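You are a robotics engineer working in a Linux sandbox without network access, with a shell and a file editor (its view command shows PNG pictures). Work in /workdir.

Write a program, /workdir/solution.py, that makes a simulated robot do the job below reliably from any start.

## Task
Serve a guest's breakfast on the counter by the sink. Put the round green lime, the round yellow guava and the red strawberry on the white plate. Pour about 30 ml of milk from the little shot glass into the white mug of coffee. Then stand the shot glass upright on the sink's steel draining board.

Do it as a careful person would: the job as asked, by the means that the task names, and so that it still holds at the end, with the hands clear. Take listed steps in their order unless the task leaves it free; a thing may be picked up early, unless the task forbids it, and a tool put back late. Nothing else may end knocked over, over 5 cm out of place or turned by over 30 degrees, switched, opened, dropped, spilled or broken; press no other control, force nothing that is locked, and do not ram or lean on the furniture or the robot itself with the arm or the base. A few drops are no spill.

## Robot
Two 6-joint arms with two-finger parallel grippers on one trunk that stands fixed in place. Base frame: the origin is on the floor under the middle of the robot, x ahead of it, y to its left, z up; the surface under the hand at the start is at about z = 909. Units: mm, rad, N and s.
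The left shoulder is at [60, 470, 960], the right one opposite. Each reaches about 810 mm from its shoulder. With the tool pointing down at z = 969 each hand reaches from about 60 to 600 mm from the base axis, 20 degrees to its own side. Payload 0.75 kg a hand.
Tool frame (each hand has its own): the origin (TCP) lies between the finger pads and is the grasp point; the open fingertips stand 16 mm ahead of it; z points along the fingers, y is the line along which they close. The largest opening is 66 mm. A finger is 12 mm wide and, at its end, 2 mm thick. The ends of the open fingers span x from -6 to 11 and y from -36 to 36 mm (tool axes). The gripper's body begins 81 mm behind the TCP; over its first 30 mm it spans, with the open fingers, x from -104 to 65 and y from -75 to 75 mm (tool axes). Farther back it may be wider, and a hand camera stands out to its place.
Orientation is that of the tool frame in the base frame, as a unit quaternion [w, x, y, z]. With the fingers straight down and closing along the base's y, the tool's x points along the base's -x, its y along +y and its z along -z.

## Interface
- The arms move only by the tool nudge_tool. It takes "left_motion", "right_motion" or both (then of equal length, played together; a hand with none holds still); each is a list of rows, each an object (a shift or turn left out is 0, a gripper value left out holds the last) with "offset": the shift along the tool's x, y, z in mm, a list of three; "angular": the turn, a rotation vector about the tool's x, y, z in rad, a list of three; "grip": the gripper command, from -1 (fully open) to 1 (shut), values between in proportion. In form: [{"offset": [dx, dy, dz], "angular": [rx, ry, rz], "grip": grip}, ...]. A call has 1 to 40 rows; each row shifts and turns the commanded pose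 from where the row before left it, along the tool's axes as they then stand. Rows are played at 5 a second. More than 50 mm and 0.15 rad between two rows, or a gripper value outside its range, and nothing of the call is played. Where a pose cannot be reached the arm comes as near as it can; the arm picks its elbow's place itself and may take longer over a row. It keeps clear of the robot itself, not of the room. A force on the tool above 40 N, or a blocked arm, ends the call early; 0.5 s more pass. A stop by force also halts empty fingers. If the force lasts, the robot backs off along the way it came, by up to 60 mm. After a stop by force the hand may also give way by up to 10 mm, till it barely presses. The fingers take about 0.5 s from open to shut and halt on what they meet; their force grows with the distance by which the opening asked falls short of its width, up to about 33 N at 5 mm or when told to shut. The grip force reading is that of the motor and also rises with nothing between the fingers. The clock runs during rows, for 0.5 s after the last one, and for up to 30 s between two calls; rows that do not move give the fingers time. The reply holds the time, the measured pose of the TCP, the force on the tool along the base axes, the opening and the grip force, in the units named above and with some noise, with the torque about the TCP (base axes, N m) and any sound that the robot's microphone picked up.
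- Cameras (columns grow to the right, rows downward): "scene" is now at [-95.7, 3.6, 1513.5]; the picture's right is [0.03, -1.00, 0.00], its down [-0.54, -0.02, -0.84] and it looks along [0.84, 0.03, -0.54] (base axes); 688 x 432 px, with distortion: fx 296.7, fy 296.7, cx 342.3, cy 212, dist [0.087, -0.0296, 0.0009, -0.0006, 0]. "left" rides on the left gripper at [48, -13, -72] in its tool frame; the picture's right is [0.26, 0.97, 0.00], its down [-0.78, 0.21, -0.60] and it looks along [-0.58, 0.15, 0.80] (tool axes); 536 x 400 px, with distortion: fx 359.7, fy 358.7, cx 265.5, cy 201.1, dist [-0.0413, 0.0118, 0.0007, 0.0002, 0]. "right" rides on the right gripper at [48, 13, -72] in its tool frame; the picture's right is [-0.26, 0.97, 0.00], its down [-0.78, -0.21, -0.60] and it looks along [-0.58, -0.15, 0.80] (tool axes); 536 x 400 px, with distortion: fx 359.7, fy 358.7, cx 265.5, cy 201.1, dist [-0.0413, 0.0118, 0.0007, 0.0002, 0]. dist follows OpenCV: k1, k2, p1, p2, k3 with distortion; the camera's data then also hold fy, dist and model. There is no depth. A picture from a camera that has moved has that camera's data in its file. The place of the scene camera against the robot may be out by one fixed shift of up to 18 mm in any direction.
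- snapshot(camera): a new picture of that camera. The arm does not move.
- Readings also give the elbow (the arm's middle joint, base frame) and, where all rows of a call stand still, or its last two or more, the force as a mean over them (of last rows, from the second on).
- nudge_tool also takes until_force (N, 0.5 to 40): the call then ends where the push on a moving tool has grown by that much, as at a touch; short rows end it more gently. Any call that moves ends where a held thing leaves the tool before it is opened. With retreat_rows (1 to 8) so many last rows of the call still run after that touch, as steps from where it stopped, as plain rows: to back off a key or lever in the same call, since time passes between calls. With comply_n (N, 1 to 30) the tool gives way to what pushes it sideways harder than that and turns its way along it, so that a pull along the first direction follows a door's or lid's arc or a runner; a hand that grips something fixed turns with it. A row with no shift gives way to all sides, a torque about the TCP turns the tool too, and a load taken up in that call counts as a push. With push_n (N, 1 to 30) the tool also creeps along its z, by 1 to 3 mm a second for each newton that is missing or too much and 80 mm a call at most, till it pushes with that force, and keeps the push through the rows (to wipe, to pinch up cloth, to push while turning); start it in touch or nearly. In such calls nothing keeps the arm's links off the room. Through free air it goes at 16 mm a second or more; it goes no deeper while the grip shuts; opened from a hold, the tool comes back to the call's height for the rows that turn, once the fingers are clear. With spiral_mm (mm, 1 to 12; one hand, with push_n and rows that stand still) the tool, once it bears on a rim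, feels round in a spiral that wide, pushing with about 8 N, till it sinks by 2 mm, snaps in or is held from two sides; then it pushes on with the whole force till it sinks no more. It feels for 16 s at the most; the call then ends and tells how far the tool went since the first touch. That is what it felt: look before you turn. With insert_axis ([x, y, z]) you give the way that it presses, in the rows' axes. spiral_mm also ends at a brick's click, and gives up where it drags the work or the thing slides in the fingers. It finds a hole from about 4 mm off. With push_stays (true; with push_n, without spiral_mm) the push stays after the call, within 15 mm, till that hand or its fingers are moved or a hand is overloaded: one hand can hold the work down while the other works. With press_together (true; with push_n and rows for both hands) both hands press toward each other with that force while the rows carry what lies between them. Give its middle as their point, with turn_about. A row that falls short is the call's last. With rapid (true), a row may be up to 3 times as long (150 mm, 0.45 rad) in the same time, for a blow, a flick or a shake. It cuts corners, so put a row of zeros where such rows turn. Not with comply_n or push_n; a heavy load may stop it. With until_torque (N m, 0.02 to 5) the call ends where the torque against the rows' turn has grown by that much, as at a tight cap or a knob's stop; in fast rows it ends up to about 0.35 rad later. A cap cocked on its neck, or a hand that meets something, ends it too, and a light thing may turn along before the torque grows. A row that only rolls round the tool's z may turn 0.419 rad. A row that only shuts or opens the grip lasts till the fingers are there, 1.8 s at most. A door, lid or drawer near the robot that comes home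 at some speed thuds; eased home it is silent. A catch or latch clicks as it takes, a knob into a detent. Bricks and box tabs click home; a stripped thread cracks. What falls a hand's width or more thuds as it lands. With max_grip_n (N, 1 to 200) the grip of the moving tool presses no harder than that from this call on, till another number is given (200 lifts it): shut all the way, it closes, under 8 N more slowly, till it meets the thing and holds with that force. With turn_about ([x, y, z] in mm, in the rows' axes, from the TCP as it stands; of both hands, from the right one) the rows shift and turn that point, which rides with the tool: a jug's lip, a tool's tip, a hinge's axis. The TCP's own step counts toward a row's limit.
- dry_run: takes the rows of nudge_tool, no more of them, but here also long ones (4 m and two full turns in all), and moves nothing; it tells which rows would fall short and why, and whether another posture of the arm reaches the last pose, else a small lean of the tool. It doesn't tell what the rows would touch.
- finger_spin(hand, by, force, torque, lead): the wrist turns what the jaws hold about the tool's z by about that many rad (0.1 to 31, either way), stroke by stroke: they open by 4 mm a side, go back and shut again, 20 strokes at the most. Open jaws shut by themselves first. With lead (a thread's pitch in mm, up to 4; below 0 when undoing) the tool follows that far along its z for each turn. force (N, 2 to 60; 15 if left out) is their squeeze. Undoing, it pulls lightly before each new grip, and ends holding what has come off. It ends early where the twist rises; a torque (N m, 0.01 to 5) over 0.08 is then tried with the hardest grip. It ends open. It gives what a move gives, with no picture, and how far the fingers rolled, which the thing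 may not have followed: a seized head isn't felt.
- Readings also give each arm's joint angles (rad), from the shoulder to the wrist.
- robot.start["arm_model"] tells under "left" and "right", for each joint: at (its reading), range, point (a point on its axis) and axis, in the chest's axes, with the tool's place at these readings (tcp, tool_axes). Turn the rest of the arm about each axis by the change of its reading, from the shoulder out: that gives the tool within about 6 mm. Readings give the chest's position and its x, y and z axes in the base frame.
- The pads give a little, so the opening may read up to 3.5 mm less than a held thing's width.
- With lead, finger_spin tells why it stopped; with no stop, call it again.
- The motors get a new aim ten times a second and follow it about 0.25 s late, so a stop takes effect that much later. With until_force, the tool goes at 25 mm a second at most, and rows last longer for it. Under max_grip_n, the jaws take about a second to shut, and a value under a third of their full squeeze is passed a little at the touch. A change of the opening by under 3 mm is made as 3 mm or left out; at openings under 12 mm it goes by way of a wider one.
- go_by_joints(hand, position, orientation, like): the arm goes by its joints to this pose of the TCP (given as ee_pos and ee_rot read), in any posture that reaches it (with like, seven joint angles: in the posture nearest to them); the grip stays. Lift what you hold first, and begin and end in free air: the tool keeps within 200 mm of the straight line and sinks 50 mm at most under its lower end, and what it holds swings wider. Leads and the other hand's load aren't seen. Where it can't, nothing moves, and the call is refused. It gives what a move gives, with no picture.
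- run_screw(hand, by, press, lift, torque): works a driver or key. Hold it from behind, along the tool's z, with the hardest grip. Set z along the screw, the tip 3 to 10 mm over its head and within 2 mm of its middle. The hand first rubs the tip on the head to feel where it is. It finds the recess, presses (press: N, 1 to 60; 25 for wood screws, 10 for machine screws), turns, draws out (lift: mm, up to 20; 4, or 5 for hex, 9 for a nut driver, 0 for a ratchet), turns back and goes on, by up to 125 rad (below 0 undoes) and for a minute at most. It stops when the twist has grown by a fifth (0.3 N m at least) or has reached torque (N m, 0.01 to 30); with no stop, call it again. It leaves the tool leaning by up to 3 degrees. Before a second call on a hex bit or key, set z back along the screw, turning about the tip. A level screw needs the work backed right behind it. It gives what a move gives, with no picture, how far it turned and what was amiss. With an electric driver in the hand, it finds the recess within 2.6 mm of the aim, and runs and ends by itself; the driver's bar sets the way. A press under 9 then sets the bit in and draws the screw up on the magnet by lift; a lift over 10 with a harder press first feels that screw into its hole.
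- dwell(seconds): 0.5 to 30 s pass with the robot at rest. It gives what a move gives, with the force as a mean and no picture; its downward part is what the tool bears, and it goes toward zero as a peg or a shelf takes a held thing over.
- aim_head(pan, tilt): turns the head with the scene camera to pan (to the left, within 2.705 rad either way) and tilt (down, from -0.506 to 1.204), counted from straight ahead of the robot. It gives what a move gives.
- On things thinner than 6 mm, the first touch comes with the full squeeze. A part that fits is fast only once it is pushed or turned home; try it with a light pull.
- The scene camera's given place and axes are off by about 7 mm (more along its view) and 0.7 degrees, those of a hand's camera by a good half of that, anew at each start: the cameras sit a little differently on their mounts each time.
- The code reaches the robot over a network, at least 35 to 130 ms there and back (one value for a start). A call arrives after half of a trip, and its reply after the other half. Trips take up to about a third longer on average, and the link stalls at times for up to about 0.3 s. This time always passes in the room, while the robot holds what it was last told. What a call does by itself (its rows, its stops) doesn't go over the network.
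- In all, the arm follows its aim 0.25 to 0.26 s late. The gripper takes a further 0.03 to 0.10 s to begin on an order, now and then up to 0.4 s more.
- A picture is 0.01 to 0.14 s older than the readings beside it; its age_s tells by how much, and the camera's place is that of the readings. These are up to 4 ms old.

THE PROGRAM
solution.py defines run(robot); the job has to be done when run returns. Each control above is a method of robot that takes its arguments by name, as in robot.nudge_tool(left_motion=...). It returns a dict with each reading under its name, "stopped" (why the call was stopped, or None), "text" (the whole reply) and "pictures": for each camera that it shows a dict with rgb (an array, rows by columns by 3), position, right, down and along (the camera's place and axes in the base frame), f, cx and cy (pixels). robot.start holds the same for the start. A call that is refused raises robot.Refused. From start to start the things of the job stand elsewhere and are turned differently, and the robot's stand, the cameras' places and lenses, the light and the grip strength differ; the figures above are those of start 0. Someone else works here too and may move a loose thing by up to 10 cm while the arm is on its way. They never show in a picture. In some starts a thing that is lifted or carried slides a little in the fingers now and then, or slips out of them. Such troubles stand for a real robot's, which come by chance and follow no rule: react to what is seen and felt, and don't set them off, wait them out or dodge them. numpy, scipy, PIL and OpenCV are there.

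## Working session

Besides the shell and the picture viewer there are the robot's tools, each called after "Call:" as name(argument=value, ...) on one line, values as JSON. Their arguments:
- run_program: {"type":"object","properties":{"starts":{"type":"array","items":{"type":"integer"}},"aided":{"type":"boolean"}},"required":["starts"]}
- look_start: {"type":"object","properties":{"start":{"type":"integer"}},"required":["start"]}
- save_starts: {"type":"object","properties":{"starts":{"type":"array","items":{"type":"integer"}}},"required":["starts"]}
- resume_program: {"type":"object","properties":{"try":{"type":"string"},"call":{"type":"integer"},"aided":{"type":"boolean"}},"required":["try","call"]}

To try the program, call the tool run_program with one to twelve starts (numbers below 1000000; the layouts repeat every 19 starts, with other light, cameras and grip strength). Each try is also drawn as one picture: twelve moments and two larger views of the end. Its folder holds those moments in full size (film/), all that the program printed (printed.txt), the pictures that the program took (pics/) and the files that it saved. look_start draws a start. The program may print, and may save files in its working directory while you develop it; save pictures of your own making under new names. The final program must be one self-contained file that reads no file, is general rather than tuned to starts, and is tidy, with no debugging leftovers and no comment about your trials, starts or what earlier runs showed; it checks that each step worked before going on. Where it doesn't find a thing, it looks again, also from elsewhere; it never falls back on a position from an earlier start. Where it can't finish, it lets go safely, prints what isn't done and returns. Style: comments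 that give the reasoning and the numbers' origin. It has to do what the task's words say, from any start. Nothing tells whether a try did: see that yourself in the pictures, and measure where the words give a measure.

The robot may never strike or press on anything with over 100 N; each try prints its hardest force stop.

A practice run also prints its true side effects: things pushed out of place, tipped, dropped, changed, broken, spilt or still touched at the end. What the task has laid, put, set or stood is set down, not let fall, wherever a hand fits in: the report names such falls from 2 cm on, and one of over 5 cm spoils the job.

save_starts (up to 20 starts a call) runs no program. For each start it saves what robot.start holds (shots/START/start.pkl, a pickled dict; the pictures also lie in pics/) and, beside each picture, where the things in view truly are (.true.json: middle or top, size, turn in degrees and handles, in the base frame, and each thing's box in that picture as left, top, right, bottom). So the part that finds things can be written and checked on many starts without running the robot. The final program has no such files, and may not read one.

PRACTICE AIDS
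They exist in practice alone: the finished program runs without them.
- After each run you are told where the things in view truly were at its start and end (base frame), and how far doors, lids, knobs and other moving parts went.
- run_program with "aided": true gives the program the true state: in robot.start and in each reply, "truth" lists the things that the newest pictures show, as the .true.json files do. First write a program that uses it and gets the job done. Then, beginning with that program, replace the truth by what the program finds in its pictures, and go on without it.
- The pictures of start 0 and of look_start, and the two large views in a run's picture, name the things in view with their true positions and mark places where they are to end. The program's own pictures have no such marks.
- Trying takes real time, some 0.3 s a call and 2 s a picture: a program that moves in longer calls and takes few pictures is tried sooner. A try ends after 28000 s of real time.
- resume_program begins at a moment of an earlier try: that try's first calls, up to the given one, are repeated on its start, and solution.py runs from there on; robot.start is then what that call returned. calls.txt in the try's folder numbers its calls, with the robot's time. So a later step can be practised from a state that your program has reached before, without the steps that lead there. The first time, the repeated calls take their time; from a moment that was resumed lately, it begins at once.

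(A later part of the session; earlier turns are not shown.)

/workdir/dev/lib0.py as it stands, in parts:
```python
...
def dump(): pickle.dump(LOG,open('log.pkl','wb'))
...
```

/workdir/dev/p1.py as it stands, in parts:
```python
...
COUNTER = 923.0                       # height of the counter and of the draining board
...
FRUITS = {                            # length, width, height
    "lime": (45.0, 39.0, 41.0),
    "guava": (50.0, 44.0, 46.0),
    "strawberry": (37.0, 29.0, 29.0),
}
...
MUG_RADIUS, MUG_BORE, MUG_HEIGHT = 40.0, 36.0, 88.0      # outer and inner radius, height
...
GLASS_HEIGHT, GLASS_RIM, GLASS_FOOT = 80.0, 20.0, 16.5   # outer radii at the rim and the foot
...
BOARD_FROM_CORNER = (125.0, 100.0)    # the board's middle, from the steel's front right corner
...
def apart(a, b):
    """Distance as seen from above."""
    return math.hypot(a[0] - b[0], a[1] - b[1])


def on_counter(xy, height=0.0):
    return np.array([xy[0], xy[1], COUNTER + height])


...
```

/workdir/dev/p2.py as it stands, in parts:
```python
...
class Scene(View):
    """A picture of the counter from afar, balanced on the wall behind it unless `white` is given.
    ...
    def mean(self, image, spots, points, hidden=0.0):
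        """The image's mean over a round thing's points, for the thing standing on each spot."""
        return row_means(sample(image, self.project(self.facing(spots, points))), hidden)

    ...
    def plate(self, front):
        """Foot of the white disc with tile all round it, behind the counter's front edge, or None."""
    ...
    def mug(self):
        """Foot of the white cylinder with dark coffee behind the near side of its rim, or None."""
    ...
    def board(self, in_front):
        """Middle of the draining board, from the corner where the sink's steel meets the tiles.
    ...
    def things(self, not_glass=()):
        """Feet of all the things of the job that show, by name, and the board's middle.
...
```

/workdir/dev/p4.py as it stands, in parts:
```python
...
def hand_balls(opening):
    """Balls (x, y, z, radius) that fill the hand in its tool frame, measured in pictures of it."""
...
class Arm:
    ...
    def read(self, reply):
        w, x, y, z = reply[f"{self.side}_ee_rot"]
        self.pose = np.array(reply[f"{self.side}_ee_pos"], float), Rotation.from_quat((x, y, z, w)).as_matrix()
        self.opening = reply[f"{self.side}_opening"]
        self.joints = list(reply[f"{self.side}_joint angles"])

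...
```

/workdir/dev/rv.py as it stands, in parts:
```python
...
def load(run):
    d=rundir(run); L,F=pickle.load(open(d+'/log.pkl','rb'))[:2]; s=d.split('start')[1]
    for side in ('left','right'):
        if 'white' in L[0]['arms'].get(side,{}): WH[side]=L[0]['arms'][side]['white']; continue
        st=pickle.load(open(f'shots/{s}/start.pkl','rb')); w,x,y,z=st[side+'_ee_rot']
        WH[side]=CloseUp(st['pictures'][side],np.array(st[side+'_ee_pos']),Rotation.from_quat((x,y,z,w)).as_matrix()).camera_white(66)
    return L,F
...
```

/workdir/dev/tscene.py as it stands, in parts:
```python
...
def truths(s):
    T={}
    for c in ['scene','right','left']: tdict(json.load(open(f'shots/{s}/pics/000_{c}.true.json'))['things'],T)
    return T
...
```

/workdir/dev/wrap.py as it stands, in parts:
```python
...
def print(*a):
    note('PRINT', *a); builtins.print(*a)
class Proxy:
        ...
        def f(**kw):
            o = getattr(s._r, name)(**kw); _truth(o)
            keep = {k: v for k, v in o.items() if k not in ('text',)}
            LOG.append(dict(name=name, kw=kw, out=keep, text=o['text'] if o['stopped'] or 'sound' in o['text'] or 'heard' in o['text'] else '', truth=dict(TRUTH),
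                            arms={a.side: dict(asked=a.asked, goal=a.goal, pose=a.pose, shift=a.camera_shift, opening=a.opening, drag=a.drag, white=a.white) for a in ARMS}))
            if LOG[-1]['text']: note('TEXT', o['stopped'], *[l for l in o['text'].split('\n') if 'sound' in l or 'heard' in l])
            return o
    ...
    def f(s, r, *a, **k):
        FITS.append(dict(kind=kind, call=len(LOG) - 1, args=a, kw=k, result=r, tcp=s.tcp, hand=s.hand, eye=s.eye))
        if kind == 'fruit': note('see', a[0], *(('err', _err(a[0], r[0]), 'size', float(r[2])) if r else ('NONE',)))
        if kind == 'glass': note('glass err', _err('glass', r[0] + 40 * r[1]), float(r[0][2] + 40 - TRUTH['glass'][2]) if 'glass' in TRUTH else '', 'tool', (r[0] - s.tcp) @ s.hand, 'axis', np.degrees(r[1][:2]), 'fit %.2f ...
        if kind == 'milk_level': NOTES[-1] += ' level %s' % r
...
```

View /workdir/pics/a.png

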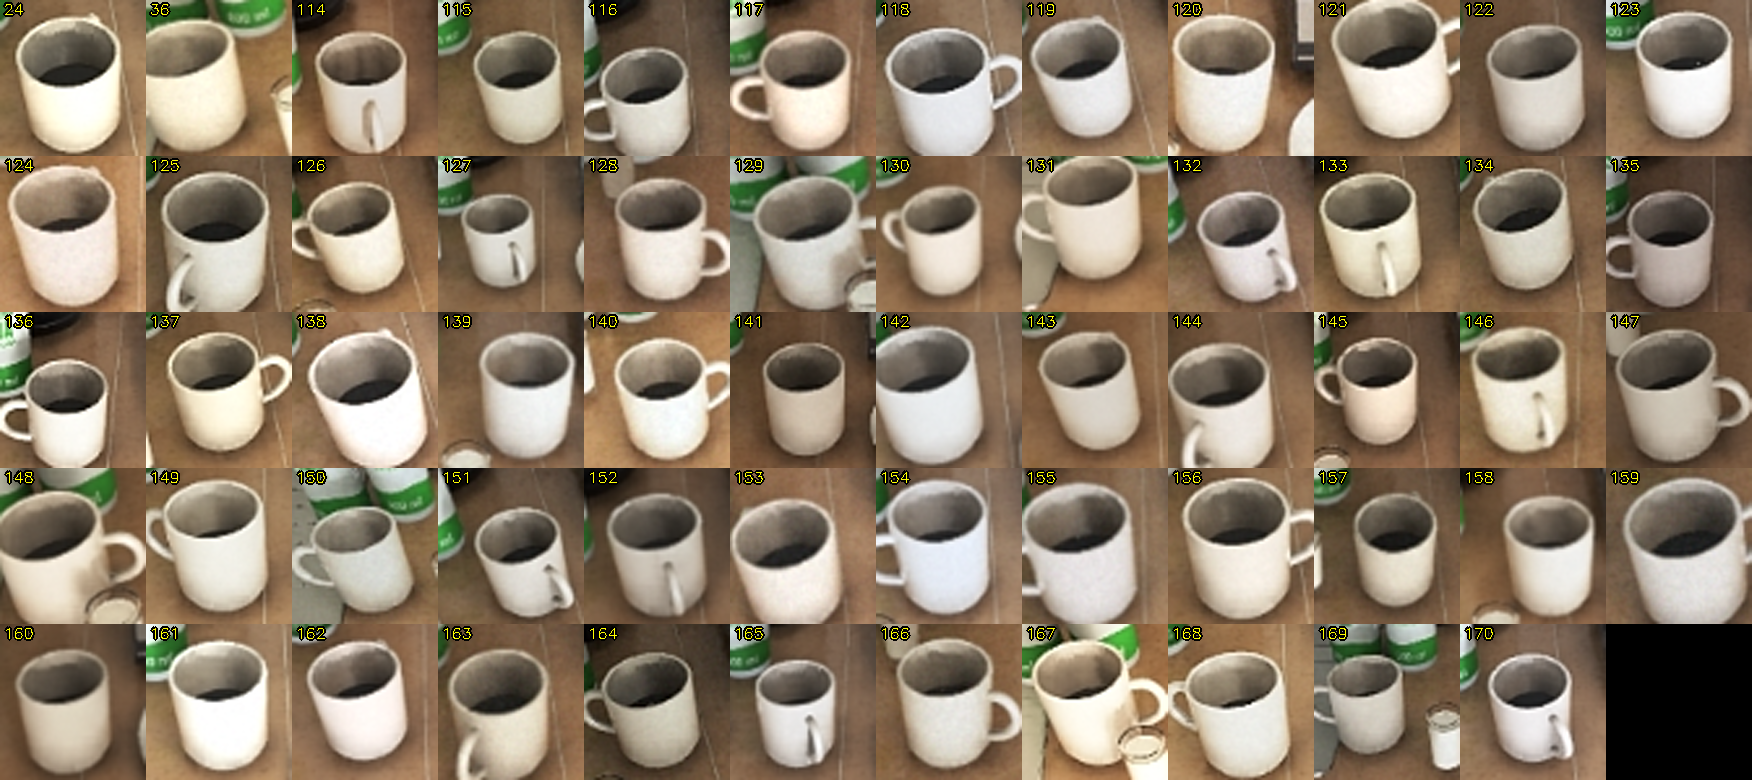

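```bash
cd /workdir; cat > dev/mkset.py <<'EOF'
exec(open('dev/rv.py').read()); import os
D=[]
for s in sorted(map(int,os.listdir('shots'))):
    d=pickle.load(open(f'shots/{s}/start.pkl','rb')); D.append((f's{s}',d['pictures']['scene'],truths(s),()))
for d in sorted(glob.glob('runs/*/log.pkl')):
    r=int(d[5:8]); s=d.split('start')[1].split('/')[0]
    if r<7 or r==15: continue
    L=pickle.load(open(d,'rb'))[0]; seen=set()
    for i,e in enumerate(L):
        if e['name']!='snapshot' or e['kw']['camera']!='scene' or 'mug' not in e['truth']: continue
        T=dict(e['truth']); hid=[]
        if (r,s)in((8,'5'),) and i>74 or (r,s)==(21,'36') and i>95: continue
        if L[i-1]['name']=='dwell' and L[i-1]['kw']['seconds']==0.8: continue
        kind='p'
        if L[i-1]['name']!='aim_head':
            side='left' if e['arms']['left']['opening']<60 else 'right'; a=e['arms'][side]; kind=side[0]
            b=hand_balls(a['opening']); b=np.vstack([b,[(3,0,5,23)]] if side=='right' else [b,[(*(np.array([35,0,40])+h*np.array([-.707,0,-.707])),20) for h in(17,40,63)]])
            hid=np.c_[a['pose'][0]+b[:,:3]@a['pose'][1].T,b[:,3]]
        key=(kind,tuple(np.concatenate([T[k] for k in('glass',*FRUITS) if k in T])//15))
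        if key in seen: continue
        seen.add(key); D.append((f'{r}.{s}:{i}{kind}',e['out']['pictures']['scene'],T,hid))
pickle.dump(D,open('sceneset.pkl','wb')); print(len(D),[sum(n[-1]==k for n,*_ in D) for k in 'plr'])
EOF
python3 dev/mkset.py
cat > dev/tmargin.py <<'EOF'
exec(open('dev/rv.py').read())
D=pickle.load(open('sceneset.pkl','rb')); REC=[]
_bog=best_on_grid
def best_on_grid(score,xr,yr,step):
    REC.append((score,xr,yr,step)); return _bog(score,xr,yr,step) if FULL else (np.zeros(3),-9)
def margin(t,near=45):
    score,xr,yr,step=REC[-1]; xs,ys=np.meshgrid(np.arange(*xr,step),np.arange(*yr,step)); sp=np.stack([xs.ravel(),ys.ravel(),np.full(xs.size,COUNTER)],1)
    sc=np.concatenate([score(p) for p in np.array_split(sp,len(sp)//4000+1)]); d=np.linalg.norm(sp[:,:2]-t[:2],axis=1)
    i=np.argmax(np.where(d<near,sc,-9)); j=np.argmax(np.where(d>near+25,sc,-9))
    fine=lambda k:_bog(score,*[(c-step,c+step) for c in sp[k,:2]],step/3)
    (a,sa),(b,sb)=fine(i),fine(j); return sa,sb,a,b
FULL=False; what=sys.argv[1]; R=[]
if len(sys.argv)>2: D=[d for d in D if d[0] in sys.argv[2:]]
for name,P,T,hid in D:
    if what not in T or (name[-1]=='l' and what!='mug') or (name[-1]=='r' and what!='plate'): continue
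    S=Scene(P,0.,hid); t=T[what]
    if what=='mug': S.mug()
    if what=='plate': S.plate(T['board'][0]-125)
    if what=='board': S.board([(on_counter(T['mug']),MUG_RADIUS+8,MUG_HEIGHT),(on_counter(T['glass']),GLASS_RIM+5,GLASS_HEIGHT)]); t=t-(*BOARD_FROM_CORNER,0)
    if what=='glass':
        if apart(t,T['board'])<60: continue
        FULL=True; S.things(); FULL=False; REC[:]=[r for r in REC if r[3]==5.0]
    sa,sb,a,b=margin(t); R.append((sa-sb,name,sa,sb,(a-t)[:2].round(),b[:2].round())); REC.clear()
R.sort(key=lambda r:r[0])
for r in R[:10]: print('%.2f %s true %.2f false %.2f'%r[:4],r[4],'at',r[5])
for k,f in(('parked',lambda n:n[-1] not in'lr'),('hand',lambda n:n[-1] in'lr')):
    Q=[r for r in R if f(r[1])]
    if Q: print(k,len(Q),'true pct',np.percentile([r[2] for r in Q],[0,2,10,50]).round(2),min(Q,key=lambda r:r[2])[1],'false pct',np.percentile([r[3] for r in Q],[50,90,98,100]).round(2),max(Q,key=lambda r:r[3])[1],'err',np.mean([r[4] for r in Q],0).round(1),np.std([r[4] for r in Q],0).round(1))
EOF
(python3 dev/tmargin.py mug > /tmp/m1 &  python3 dev/tmargin.py plate > /tmp/m2; python3 dev/tmargin.py board > /tmp/m3; wait); cat /tmp/m1 /tmp/m2 /tmp/m3
```

```text
205 [73, 12, 42]
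-0.27 21.36:26p true 1.34 false 1.61 [ 6. 24.] at [576. -28.]
-0.25 21.36:41p true 1.35 false 1.60 [ 6. 23.] at [577. -28.]
-0.24 21.36:61p true 1.35 false 1.60 [ 6. 24.] at [576. -19.]
-0.21 21.36:83p true 1.35 false 1.56 [ 6. 23.] at [576. -20.]
-0.03 21.36:3p true 1.40 false 1.43 [ 6. 24.] at [746. -85.]
0.02 s150 true 1.45 false 1.43 [ 1. -1.] at [ 755. -296.]
0.18 s36 true 1.58 false 1.40 [11. 24.] at [584. -56.]
0.30 s15 true 1.89 false 1.60 [11. -2.] at [668. 445.]
0.30 s148 true 1.94 false 1.64 [-3. 12.] at [669. 472.]
0.31 s167 true 1.71 false 1.40 [15.  4.] at [ 612. -167.]
parked 151 true pct [1.34 1.35 1.94 2.14] 21.36:26p false pct [1.49 1.6  1.63 1.64] s148 err [8.3 3.4] [10.5  8.1]
hand 12 true pct [2.05 2.05 2.06 2.13] 21.35:116l false pct [1.49 1.58 1.63 1.65] 21.37:79l err [7.8 3.6] [10.5  4.6]
-0.13 21.36:74r true 0.81 false 0.94 [-2. 29.] at [762. -84.]
-0.13 8.7:113p true 0.65 false 0.77 [34. -8.] at [431. 118.]
-0.06 8.7:72p true 0.65 false 0.71 [34. -8.] at [432. 127.]
-0.03 21.35:145p true 0.68 false 0.71 [ 8. -2.] at [572. 110.]
-0.02 8.7:48p true 0.69 false 0.70 [ 45. -14.] at [432. 127.]
0.07 21.36:61p true 0.91 false 0.84 [ 4. 24.] at [ 520. -784.]
0.07 21.35:94p true 0.69 false 0.61 [ 8. -2.] at [572. 110.]
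0.08 21.35:69p true 0.68 false 0.61 [18.  2.] at [572. 110.]
0.08 s131 true 0.96 false 0.88 [36. -4.] at [588. -61.]
0.09 21.36:83p true 0.93 false 0.84 [ 4. 23.] at [ 520. -784.]
parked 151 true pct [0.65 0.68 0.95 1.16] 8.7:72p false pct [0.71 0.83 0.95 0.96] s119 err [10.3  2.7] [10.6  8.3]
hand 42 true pct [0.81 0.86 0.93 1.11] 21.36:74r false pct [0.71 0.84 0.92 0.94] 21.36:74r err [5.2 7. ] [9.6 7.6]
-0.01 s131 true 0.69 false 0.70 [ 42. -15.] at [527. 151.]
0.05 s150 true 0.68 false 0.63 [-1.  1.] at [484. 165.]
0.07 s9 true 0.70 false 0.63 [19.  9.] at [357.  95.]
0.07 s7 true 0.69 false 0.62 [25.  5.] at [301. 135.]
0.07 7.9:4p true 0.70 false 0.62 [19. 10.] at [354.  97.]
0.08 s123 true 0.70 false 0.62 [ 14. -15.] at [350.  87.]
0.08 12.30:4p true 0.70 false 0.62 [ -4. -16.] at [332.  26.]
0.08 12.30:51p true 0.70 false 0.62 [ -4. -20.] at [332.  26.]
0.08 12.30:72p true 0.70 false 0.62 [ -5. -31.] at [330.  26.]
0.08 12.30:25p true 0.70 false 0.62 [ -4. -13.] at [332.  26.]
parked 151 true pct [0.66 0.69 0.7  0.98] s17 false pct [0.58 0.63 0.67 0.7 ] s131 err [7.1 5.8] [9.2 9.4]
```

```bash
cd /workdir && wc -l dev/p*.py && cat dev/p1.py dev/p2.py
```

```text
  180 dev/p1.py
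  249 dev/p2.py
  169 dev/p3.py
  267 dev/p4.py
  673 dev/p5.py
 1538 total
"""Serve breakfast: fruit on the plate, 30 ml of milk in the coffee, glass on the draining board.

The scene camera finds things to within a centimetre or two. The hand cameras then measure them
against the fingers, from close by, where the few degrees that a hand is off no longer count.
The right hand moves the fruit; the left hand pours in steps and reads the milk's level between.
Units: mm, ml, N and rad, in the base frame unless said otherwise.
"""
import math

import cv2
import numpy as np
from scipy.optimize import brentq
from scipy.spatial.transform import Rotation

# ---------------------------------------------------------------------------------------------
# The things' measured sizes. Heights count from the counter.

COUNTER = 923.0                       # height of the counter and of the draining board
UP = np.array([0.0, 0.0, 1.0])
FRUITS = {                            # length, width, height
    "lime": (45.0, 39.0, 41.0),
    "guava": (50.0, 44.0, 46.0),
    "strawberry": (37.0, 29.0, 29.0),
}
PLATE_RADIUS, PLATE_HEIGHT = 94.5, 23.0
PLATE_SEEMS = 98.6                    # its radius to a true scene camera, with blur and shadow
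PLATE_FLAT, PLATE_FLOOR = 52.0, 8.0                      # its flat middle: radius, height
MUG_RADIUS, MUG_BORE, MUG_HEIGHT = 40.0, 36.0, 88.0      # outer and inner radius, height
HANDLE_REACH, HANDLE_TOP = 78.0, 78.0                    # from the mug's axis; height
BOTTLE_RADIUS, BOTTLE_HEIGHT = 33.0, 243.0
GLASS_HEIGHT, GLASS_RIM, GLASS_FOOT = 80.0, 20.0, 16.5   # outer radii at the rim and the foot
GLASS_FLOOR = 12.0                    # the milk begins above the thick foot
GLASS_WALL = 3.1                      # from the bore: half way up, 1 mm of level is 0.77 ml
BOARD_FROM_CORNER = (125.0, 100.0)    # the board's middle, from the steel's front right corner
CLUTTER_HEIGHT = 70.0                 # the hot plate, the tallest thing round the fruit

# The outline of a fingertip as the hand camera sees it: (x, y beyond the pad's face, z), tool axes.
FINGERTIP = np.array([(11.2, 9.3, 0.0), (8.4, 0.0, 16.0), (-1.6, 0.0, 16.0), (-4.6, 0.0, 0.0)])
FINGER_FACE = np.array([(8.0, 3.0, 5.0), (0.0, 1.0, 8.0), (0.0, 1.0, -15.0), (10.0, 4.0, -15.0)])
FINGER_GREY = np.array([1.05, 1.0, 0.92])     # its colour, as the mean of many cameras sees it
WHITE = np.full(3, 225.0)                     # a lit white wall in a well exposed picture


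class Trouble(Exception):
    """A step did not work as meant; whoever catches this looks again or gives up."""


# ---------------------------------------------------------------------------------------------
# Geometry

def unit(v):
    return v / np.linalg.norm(v, axis=-1, keepdims=True)


def turn(rotvec):
    return Rotation.from_rotvec(rotvec).as_matrix()


def turn_of(matrix):
    return Rotation.from_matrix(matrix).as_rotvec()


def level(heading):
    """The level unit vector with this heading."""
    return np.array([math.cos(heading), math.sin(heading), 0.0])


def heading_of(v):
    return math.atan2(v[1], v[0])


def apart(a, b):
    """Distance as seen from above."""
    return math.hypot(a[0] - b[0], a[1] - b[1])


def on_counter(xy, height=0.0):
    return np.array([xy[0], xy[1], COUNTER + height])


def tool_axes(heading, pitch):
    """Fingers along the heading and pitched down, closing level, with the camera underneath."""
    z = math.cos(pitch) * level(heading) - math.sin(pitch) * UP
    y = np.cross(UP, level(heading))
    return np.stack([np.cross(y, z), y, z], axis=1)


def arc(radius, height, start=-180.0, stop=180.0, n=24):
    """Points on a level circle; the angles are degrees from x, which faces the camera."""
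    a = np.radians(np.linspace(start, stop, n, endpoint=stop - start < 360))
    return np.stack([radius * np.cos(a), radius * np.sin(a), np.full(n, float(height))], axis=1)


def line(a, b, n):
    return np.linspace(np.array(a, float), np.array(b, float), n)


def ramp(x, zero, one):
    """0 at `zero` and 1 at `one`, straight between: a soft threshold."""
    return np.clip((x - zero) / (one - zero), 0.0, 1.0)


# ---------------------------------------------------------------------------------------------
# Pictures

class View:
    """A picture with its camera. `shift` corrects the camera's place, `white` its colour cast."""

    def __init__(self, picture, shift=0.0, white=WHITE):
        self.rgb = np.asarray(picture["rgb"], np.float32)
        self.eye = np.array(picture["position"], float) + shift
        self.axes = np.stack([picture["right"], picture["down"], picture["along"]], axis=1)
        self.matrix = np.array([[picture["f"], 0, picture["cx"]],
                                [0, picture.get("fy", picture["f"]), picture["cy"]], [0, 0, 1.0]])
        self.dist = np.array(picture.get("dist", np.zeros(5)), float)
        self.set_white(white)

    def set_white(self, white):
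        """Colour as logarithms against white, which shade and exposure leave nearly alone."""
        smooth = cv2.GaussianBlur(self.rgb, (0, 0), 0.6)
        r, g, b = np.moveaxis(np.log((smooth + 4) / (white + 4)).astype(np.float32), -1, 0)
        self.red, self.yellow, self.light = r - g, g - b, g

    def project(self, points):
        q = (points - self.eye) @ self.axes
        depth = np.maximum(q[..., 2], 1.0)
        x, y = q[..., 0] / depth, q[..., 1] / depth
        k1, k2, p1, p2, k3 = self.dist
        rr = np.minimum(x * x + y * y, 2.2)      # the lens model folds back beyond the corners
        gain = 1 + rr * (k1 + rr * (k2 + rr * k3))
        u = x * gain + 2 * p1 * x * y + p2 * (rr + 2 * x * x)
        v = y * gain + 2 * p2 * x * y + p1 * (rr + 2 * y * y)
        return np.stack([u, v], axis=-1) * self.matrix[[0, 1], [0, 1]] + self.matrix[:2, 2]

    def rays(self, pixels):
        flat = cv2.undistortPoints(np.array(pixels, float).reshape(-1, 1, 2), self.matrix, self.dist)
        return unit(np.c_[flat.reshape(-1, 2), np.ones(len(flat))] @ self.axes.T)

    def at_height(self, ray, z):
        return self.eye + ray * (z - self.eye[2]) / min(ray[2], -1e-3)

    def outline(self, points, grow=0):
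        """Mask of the convex outline of these points."""
        mask = np.zeros(self.light.shape, np.uint8)
        hull = cv2.convexHull(np.clip(self.project(points), -5000, 5000).round().astype(np.int32))
        cv2.fillConvexPoly(mask, hull, 1)
        return cv2.dilate(mask, np.ones((2 * grow + 1,) * 2, np.uint8)) > 0

    def facing(self, origins, points, axes=UP):
        """Places a round thing's points at each origin, its x facing the camera, z on its axis."""
        axes = np.broadcast_to(axes, origins.shape)
        y = unit(np.cross(axes, self.eye - origins))
        return origins[:, None] + points @ np.stack([np.cross(y, axes), y, axes], axis=1)


def sample(image, pixels):
    """The image at a table of pixels (rows x columns x 2); NaN outside of it."""
    pixels = np.ascontiguousarray(pixels, np.float32)
    return cv2.remap(np.asarray(image, np.float32), pixels, None, cv2.INTER_LINEAR,
                     borderMode=cv2.BORDER_CONSTANT, borderValue=(math.nan,) * 4)


def row_means(values, hidden=0.0):
    """Mean of each row without its NaNs; `hidden` where over three quarters are NaN."""
    seen = np.isfinite(values).sum(axis=1)
    means = np.nansum(values, axis=1) / np.maximum(seen, 1)
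    return np.where(seen * 4 >= values.shape[1], means, hidden)


def best_on_grid(score, x_range, y_range, step):
    """The point of the counter that scores best, by a coarse grid and a fine one round its best."""
    for _ in range(2):
        xs, ys = np.meshgrid(np.arange(*x_range, step), np.arange(*y_range, step))
        spots = np.stack([xs.ravel(), ys.ravel(), np.full(xs.size, COUNTER)], axis=1)
        scores = np.concatenate([score(part) for part in np.array_split(spots, len(spots) // 4000 + 1)])
        best = spots[np.argmax(scores)]
        x_range, y_range = [(c - 1.5 * step, c + 1.5 * step) for c in best[:2]]
        step /= 6
    return best, float(scores.max())


# ---------------------------------------------------------------------------------------------
# Finding things in the scene camera's picture
#
# Against the white wall, (red, yellow) of View.set_white measure: tile (0.25, 0.29), china, milk
# and steel (0.02, 0.03 to 0.10), lime (-0.34, 1.08), guava (0.04, 0.98), strawberry (1.2, 0.23),
# bottle caps (-0.13, 1.07). The thresholds lie about half way between these.

WORK_X, WORK_Y = (200.0, 760.0), (-800.0, 520.0)     # the part of the counter the arms reach


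def fruit_colour(view, name):
    if name == "strawberry":
        return (view.red > 0.62) & (view.light + view.red > -1.3)
    ripe = (view.yellow > 0.66) & (view.light > -1.3)
    if name == "lime":
        return ripe & (view.red < -0.11) & (view.red > -0.75)
    return ripe & (view.red >= -0.11) & (view.red < 0.2)


def blobs(mask, least):
    """Outlines of the mask's patches, without specks and threads."""
    mask = cv2.morphologyEx(mask.astype(np.uint8), cv2.MORPH_OPEN, np.ones((least, least), np.uint8))
    return [c[:, 0] for c in cv2.findContours(mask, cv2.RETR_EXTERNAL, cv2.CHAIN_APPROX_NONE)[0]]


def cylinder_points(foot, radius, height):
    return foot + np.vstack([arc(radius, 0.0), arc(radius, height)])


class Scene(View):
    """A picture of the counter from afar, balanced on the wall behind it unless `white` is given.

    `hidden` are balls (x, y, z, radius) that fill a hand which stands in the picture.
    """

    def __init__(self, picture, shift=0.0, hidden=(), white=None):
        super().__init__(picture, shift)
        self.set_white(self.wall_colour() if white is None else white)
        tint = np.maximum(np.abs(self.red - 0.02), np.abs(self.yellow - 0.05))
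        self.grey = ramp(tint, 0.20, 0.07)
        self.white = self.grey * ramp(self.light, -0.85, -0.35)
        self.dark = ramp(self.light, -0.7, -1.2)
        self.tile = ramp(self.red, 0.08, 0.20) * ramp(self.red, 0.6, 0.45) * ramp(self.yellow, 0.7, 0.55)
        for *middle, radius in hidden:
            cube = middle + (radius + 4) * np.vstack([arc(1, 0, n=8), UP, -UP])
            covered = self.outline(cube)
            self.white[covered] = self.dark[covered] = self.tile[covered] = np.nan

    def wall_colour(self):
        """The brighter half of the wall above the splashback: the rest is shadows and things."""
        wall = np.array([line((900, -600, z), (900, 600, z), 60) for z in range(1050, 1200, 15)])
        colours = sample(self.rgb, self.project(wall)).reshape(-1, 3)
        colours = colours[np.isfinite(colours[:, 0])]
        brightness = colours.sum(axis=1)
        return np.median(colours[brightness >= np.median(brightness)], axis=0)

    def mean(self, image, spots, points, hidden=0.0):
        """The image's mean over a round thing's points, for the thing standing on each spot."""
        return row_means(sample(image, self.project(self.facing(spots, points))), hidden)

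    def fruit(self, name):
        """Middle of the patch with the fruit's colour, size and roundness, or None."""
        length, width, height = FRUITS[name]
        best, least = None, 1.0
        for outline in blobs(fruit_colour(self, name), 3):
            rays = self.rays(outline)
            mean_ray = unit(rays.mean(axis=0))
            middle = self.at_height(mean_ray, COUNTER + height / 2)
            if not (WORK_X[0] - 40 < middle[0] < WORK_X[1] and WORK_Y[0] < middle[1] < WORK_Y[1]):
                continue
            side = unit(np.cross(mean_ray, UP))
            flat = rays @ np.stack([side, np.cross(mean_ray, side)], axis=1)
            flat = (flat * np.linalg.norm(middle - self.eye)).astype(np.float32)
            # The outline runs through the edge pixels' middles: one pixel, 2.5 mm, is missing.
            short, long = np.sort(cv2.minAreaRect(flat)[1]) + 2.5
            fill = cv2.contourArea(flat) / max(cv2.contourArea(cv2.convexHull(flat)), 1.0)
            # Smaller is forgiven sooner than larger: another fruit may hide a part of this one.
            misfit = (max((long - length) / 14, (width - long) / 16, 0) ** 2
                      + max((short - length) / 10, (width - short) / 22, 0) ** 2
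                      + max(0.9 - fill, 0) ** 2 / 0.3 ** 2)
            if name != "strawberry":      # the sponge's yellow side carries a dark green pad
                ring = middle + 0.8 * length * (arc(1, 0)[:, :1] * side + arc(1, 0)[:, 1:2] * np.cross(mean_ray, side))
                pad = (self.red < -0.2) & (self.yellow < 0.55) & (self.light < -0.6)
                misfit += 6 * row_means(sample(pad, self.project(ring[None])))[0]
            if misfit < least:
                best, least = middle, misfit
        return best

    def plate(self, front):
        """Foot of the white disc with tile all round it, behind the counter's front edge, or None."""
        # The gap between the rings allows for 6 % of scale, from an error in the camera's height.
        inside = np.vstack([arc(PLATE_RADIUS - 9, PLATE_HEIGHT - 3, n=32), arc(70, 14)])
        outside = np.vstack([arc(PLATE_RADIUS + d, PLATE_HEIGHT - 3, n=32) for d in (6, 14)])
        spot, score = best_on_grid(
            lambda s: self.mean(self.white, s, inside) - self.mean(self.white, s, outside, 1.0)
            + 0.5 * self.mean(self.tile, s, outside), (min(front, WORK_X[1] - 50), WORK_X[1]), WORK_Y, 9.0)
        return spot if score > 0.7 else None

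    def plate_rim(self, foot):
        """The plate's foot and seeming radius, from where the white ends along 72 spokes."""
        radii, spokes = np.arange(75.0, 120.0, 0.5), arc(1, 0, n=72)
        pixels = self.project(foot + PLATE_HEIGHT * UP + spokes[:, None] * radii[:, None])
        whiteness = sample(self.light - 2 * self.red - self.yellow, pixels) + 0 * sample(self.white, pixels)
        slope = np.gradient(cv2.GaussianBlur(whiteness, (9, 1), 2), axis=1)
        seen = np.isfinite(slope).all(axis=1)
        if seen.sum() < 30:
            return foot, PLATE_SEEMS
        ends, terms = radii[slope[seen].argmin(axis=1)], np.c_[np.ones(72), spokes[:, :2]][seen]
        weights = np.ones(len(ends))
        for _ in range(6):                # spokes that end on a fruit or a shadow count less
            fit = np.linalg.lstsq(terms * weights[:, None], ends * weights, rcond=None)[0]
            weights = 1 / np.hypot(1, (ends - terms @ fit) / 4)
        return foot + (fit[1], fit[2], 0.0), fit[0]

    def mug(self):
        """Foot of the white cylinder with dark coffee behind the near side of its rim, or None."""
        wall = np.vstack([arc(MUG_RADIUS - 1, z, -65, 65, 7) for z in (18, 38, 58, 80)])
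        coffee = np.vstack([arc(MUG_BORE - 6, MUG_HEIGHT, -55, 55, 7), arc(18, MUG_HEIGHT, -60, 60, 4)])
        rim = arc(MUG_RADIUS - 2, MUG_HEIGHT)
        beside = np.vstack([line((0, s * 45, 20), (0, s * 45, 85), 6) for s in (-1, 1)]
                           + [arc(44, 0, -50, 50, 8)])
        spot, score = best_on_grid(
            lambda s: self.mean(self.white, s, wall) + self.mean(self.dark, s, coffee)
            + 0.5 * self.mean(self.white, s, rim) - self.mean(self.white, s, beside, 1.0),
            WORK_X, WORK_Y, 7.0)
        return spot if score > 1.5 else None

    def handle(self, mug):
        """Headings where the handle may stick out: all where no bare tile shows in its place."""
        loop = np.array([(58, 0, 71), (68, 0, 62), (72, 0, 48), (68, 0, 34), (58, 0, 24)], float)
        headings = np.radians(np.arange(0, 360, 10))
        points = np.array([mug + loop @ turn(h * UP).T for h in headings])
        return headings[row_means(sample(self.white, self.project(points))) > 0.45]

    def bottles(self):
        """Feet of the bottles: a yellow-green cap with a white and green label right under it."""
        cap = ramp(self.yellow, 0.5, 0.85) * ramp(self.red, 0.1, 0.0) * ramp(self.light, -1.2, -0.8)
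        label = np.maximum(self.white, ramp(self.red, -0.05, -0.25))
        top = np.vstack([arc(13, BOTTLE_HEIGHT - 3, n=12), arc(15, BOTTLE_HEIGHT - 13, -70, 70, 6)])
        body = np.vstack([arc(BOTTLE_RADIUS - 3, z, -70, 70, 5) for z in range(20, 150, 20)])
        found = []
        while len(found) < 4:
            def score(spots):
                free = np.ones(len(spots))
                for other in found:
                    free *= np.linalg.norm(spots - other, axis=1) > 1.6 * BOTTLE_RADIUS
                return free * self.mean(cap, spots, top) * self.mean(label, spots, body)
            spot, value = best_on_grid(score, (WORK_X[0], 860), WORK_Y, 9.0)
            if value < 0.4:
                break
            found.append(spot)
        return found

    def glass(self, mug, others):
        """Foot of the small white body that stands out from all round it, or None.

        `others` are (foot, radius) of things where the glass cannot stand. The mug may hide a part.
        """
        milky = np.clip(self.light, -1.2, 0.0) - 0.7 * (1 - self.grey)
        hidden = milky.copy()
        if mug is not None:
            hidden[self.outline(cylinder_points(mug, MUG_RADIUS, MUG_HEIGHT), 1)] = np.nan
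        body = np.vstack([arc(14, z, -50, 50, 4) for z in (17, 28, 39, 50)] + [arc(8, 62, n=4)])
        left, right = [line((0, s * 21, 15), (0, s * 24, 65), 7) for s in (1, -1)]
        below, above = arc(18, 4, -45, 45, 6), arc(22, 76, 135, 225, 6)

        def score(spots):
            values = sample(hidden, self.project(self.facing(spots, body)))
            inner = row_means(values, -2.0)
            spread = row_means(np.abs(values - inner[:, None]))
            gaps = np.array([np.minimum(inner - self.mean(hidden, spots, part, -0.9), 1.0)
                             for part in (left, right, below, above)])
            total = gaps.mean(axis=0) + 0.5 * gaps[:2].min(axis=0) - 2 * spread + 0.5 * inner
            for foot, radius in others:
                total -= 2.0 * (np.linalg.norm(spots - foot, axis=1) < radius + 12)
            return total
        spot, value = best_on_grid(score, WORK_X, (-350.0, WORK_Y[1]), 5.0)
        return spot - 4 * level(heading_of(spot - self.eye)) if value > 0.35 else None

    def board(self, in_front):
        """Middle of the draining board, from the corner where the sink's steel meets the tiles.

        `in_front` are (foot, radius, height) of things that may hide the steel's edges.
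        """
        tile = self.tile.copy()
        for thing in in_front:
            tile[self.outline(cylinder_points(*thing), 3)] = np.nan

        def edges(d):     # points d inside the steel's front edge and its right edge
            return line((d, 5, 0), (d, 330, 0), 24), line((5, d, 0), (150, d, 0), 24)

        def score(spots):
            steps = [sample(tile, self.project(spots[:, None] + outer))
                     - sample(tile, self.project(spots[:, None] + inner))
                     for outer, inner in zip(edges(-6.0), edges(6.0))]
            # Just outside the corner, where both edges would run on, there is no steel any more.
            beyond = np.vstack([line((6, -8, 0), (6, -60, 0), 6), line((25, -8, 0), (25, -60, 0), 6)])
            steel = 1 - row_means(sample(tile, self.project(spots[:, None] + beyond)), 1.0)
            return (row_means(steps[0]) + row_means(steps[1], 0.4)) / 2 - 0.5 * steel
        corner, value = best_on_grid(score, WORK_X, (-100.0, WORK_Y[1]), 6.0)
        return corner + (*BOARD_FROM_CORNER, 0.0) if value > 0.35 else None

    def clutter(self, known):
        """Distance from each 4 mm cell of the counter to where anything but tile shows.

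        `known` are (foot, radius, height) of things that are reckoned with by their own shapes.
        """
        other = (self.red < 0.14) | (self.yellow > 0.66) | (self.red > 0.62) | (self.light < -1.7)
        for thing in known:
            other &= ~self.outline(cylinder_points(*thing), 2)
        xs, ys = np.meshgrid(np.arange(*WORK_X, 4.0), np.arange(*WORK_Y, 4.0), indexing="ij")
        cells = sample(other, self.project(np.stack([xs, ys, np.full(xs.shape, COUNTER)], axis=-1))) > 0.5
        cells = cv2.morphologyEx(cells.astype(np.uint8), cv2.MORPH_OPEN, np.ones((4, 4), np.uint8))
        return 4.0 * cv2.distanceTransform(1 - cells, cv2.DIST_L2, 5)

    def things(self, not_glass=()):
        """Feet of all the things of the job that show, by name, and the board's middle.

        `not_glass` are spots where a closer look has shown that the glass is not.
        """
        found = {"mug": self.mug()}
        in_front = [(found["mug"], MUG_RADIUS, MUG_HEIGHT)] if found["mug"] is not None else []
        board = self.board(in_front)
        found["plate"] = self.plate(WORK_X[0] if board is None else board[0] - BOARD_FROM_CORNER[0])
        # A bottle's white label looks like a glass that stands behind the bottle.
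        taken = [(foot + behind * level(heading_of(foot - self.eye)), BOTTLE_RADIUS)
                 for foot in self.bottles() for behind in (0, 50, 100)]
        taken += [thing[:2] for thing in in_front] + [(spot, GLASS_RIM) for spot in not_glass]
        if found["plate"] is not None:
            found["plate"] = self.plate_rim(found["plate"])[0]
            taken.append((found["plate"], PLATE_RADIUS))
        found["glass"] = self.glass(found["mug"], taken)
        if found["glass"] is not None:
            board = self.board(in_front + [(found["glass"], GLASS_RIM, GLASS_HEIGHT)])
        found["board"] = board
        return {**{name: foot for name, foot in found.items() if foot is not None},
                **self.fruits(found["plate"])}

    def fruits(self, plate):
        """Feet of the fruits that show, by name. One that lies on the plate is that much higher."""
        found = {}
        for name in FRUITS:
            middle = self.fruit(name)
            if middle is not None:
                if plate is not None and apart(middle, plate) < PLATE_RADIUS:
                    middle = self.at_height(unit(middle - self.eye), middle[2] + PLATE_FLOOR)
                found[name] = on_counter(middle)
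        return found
```

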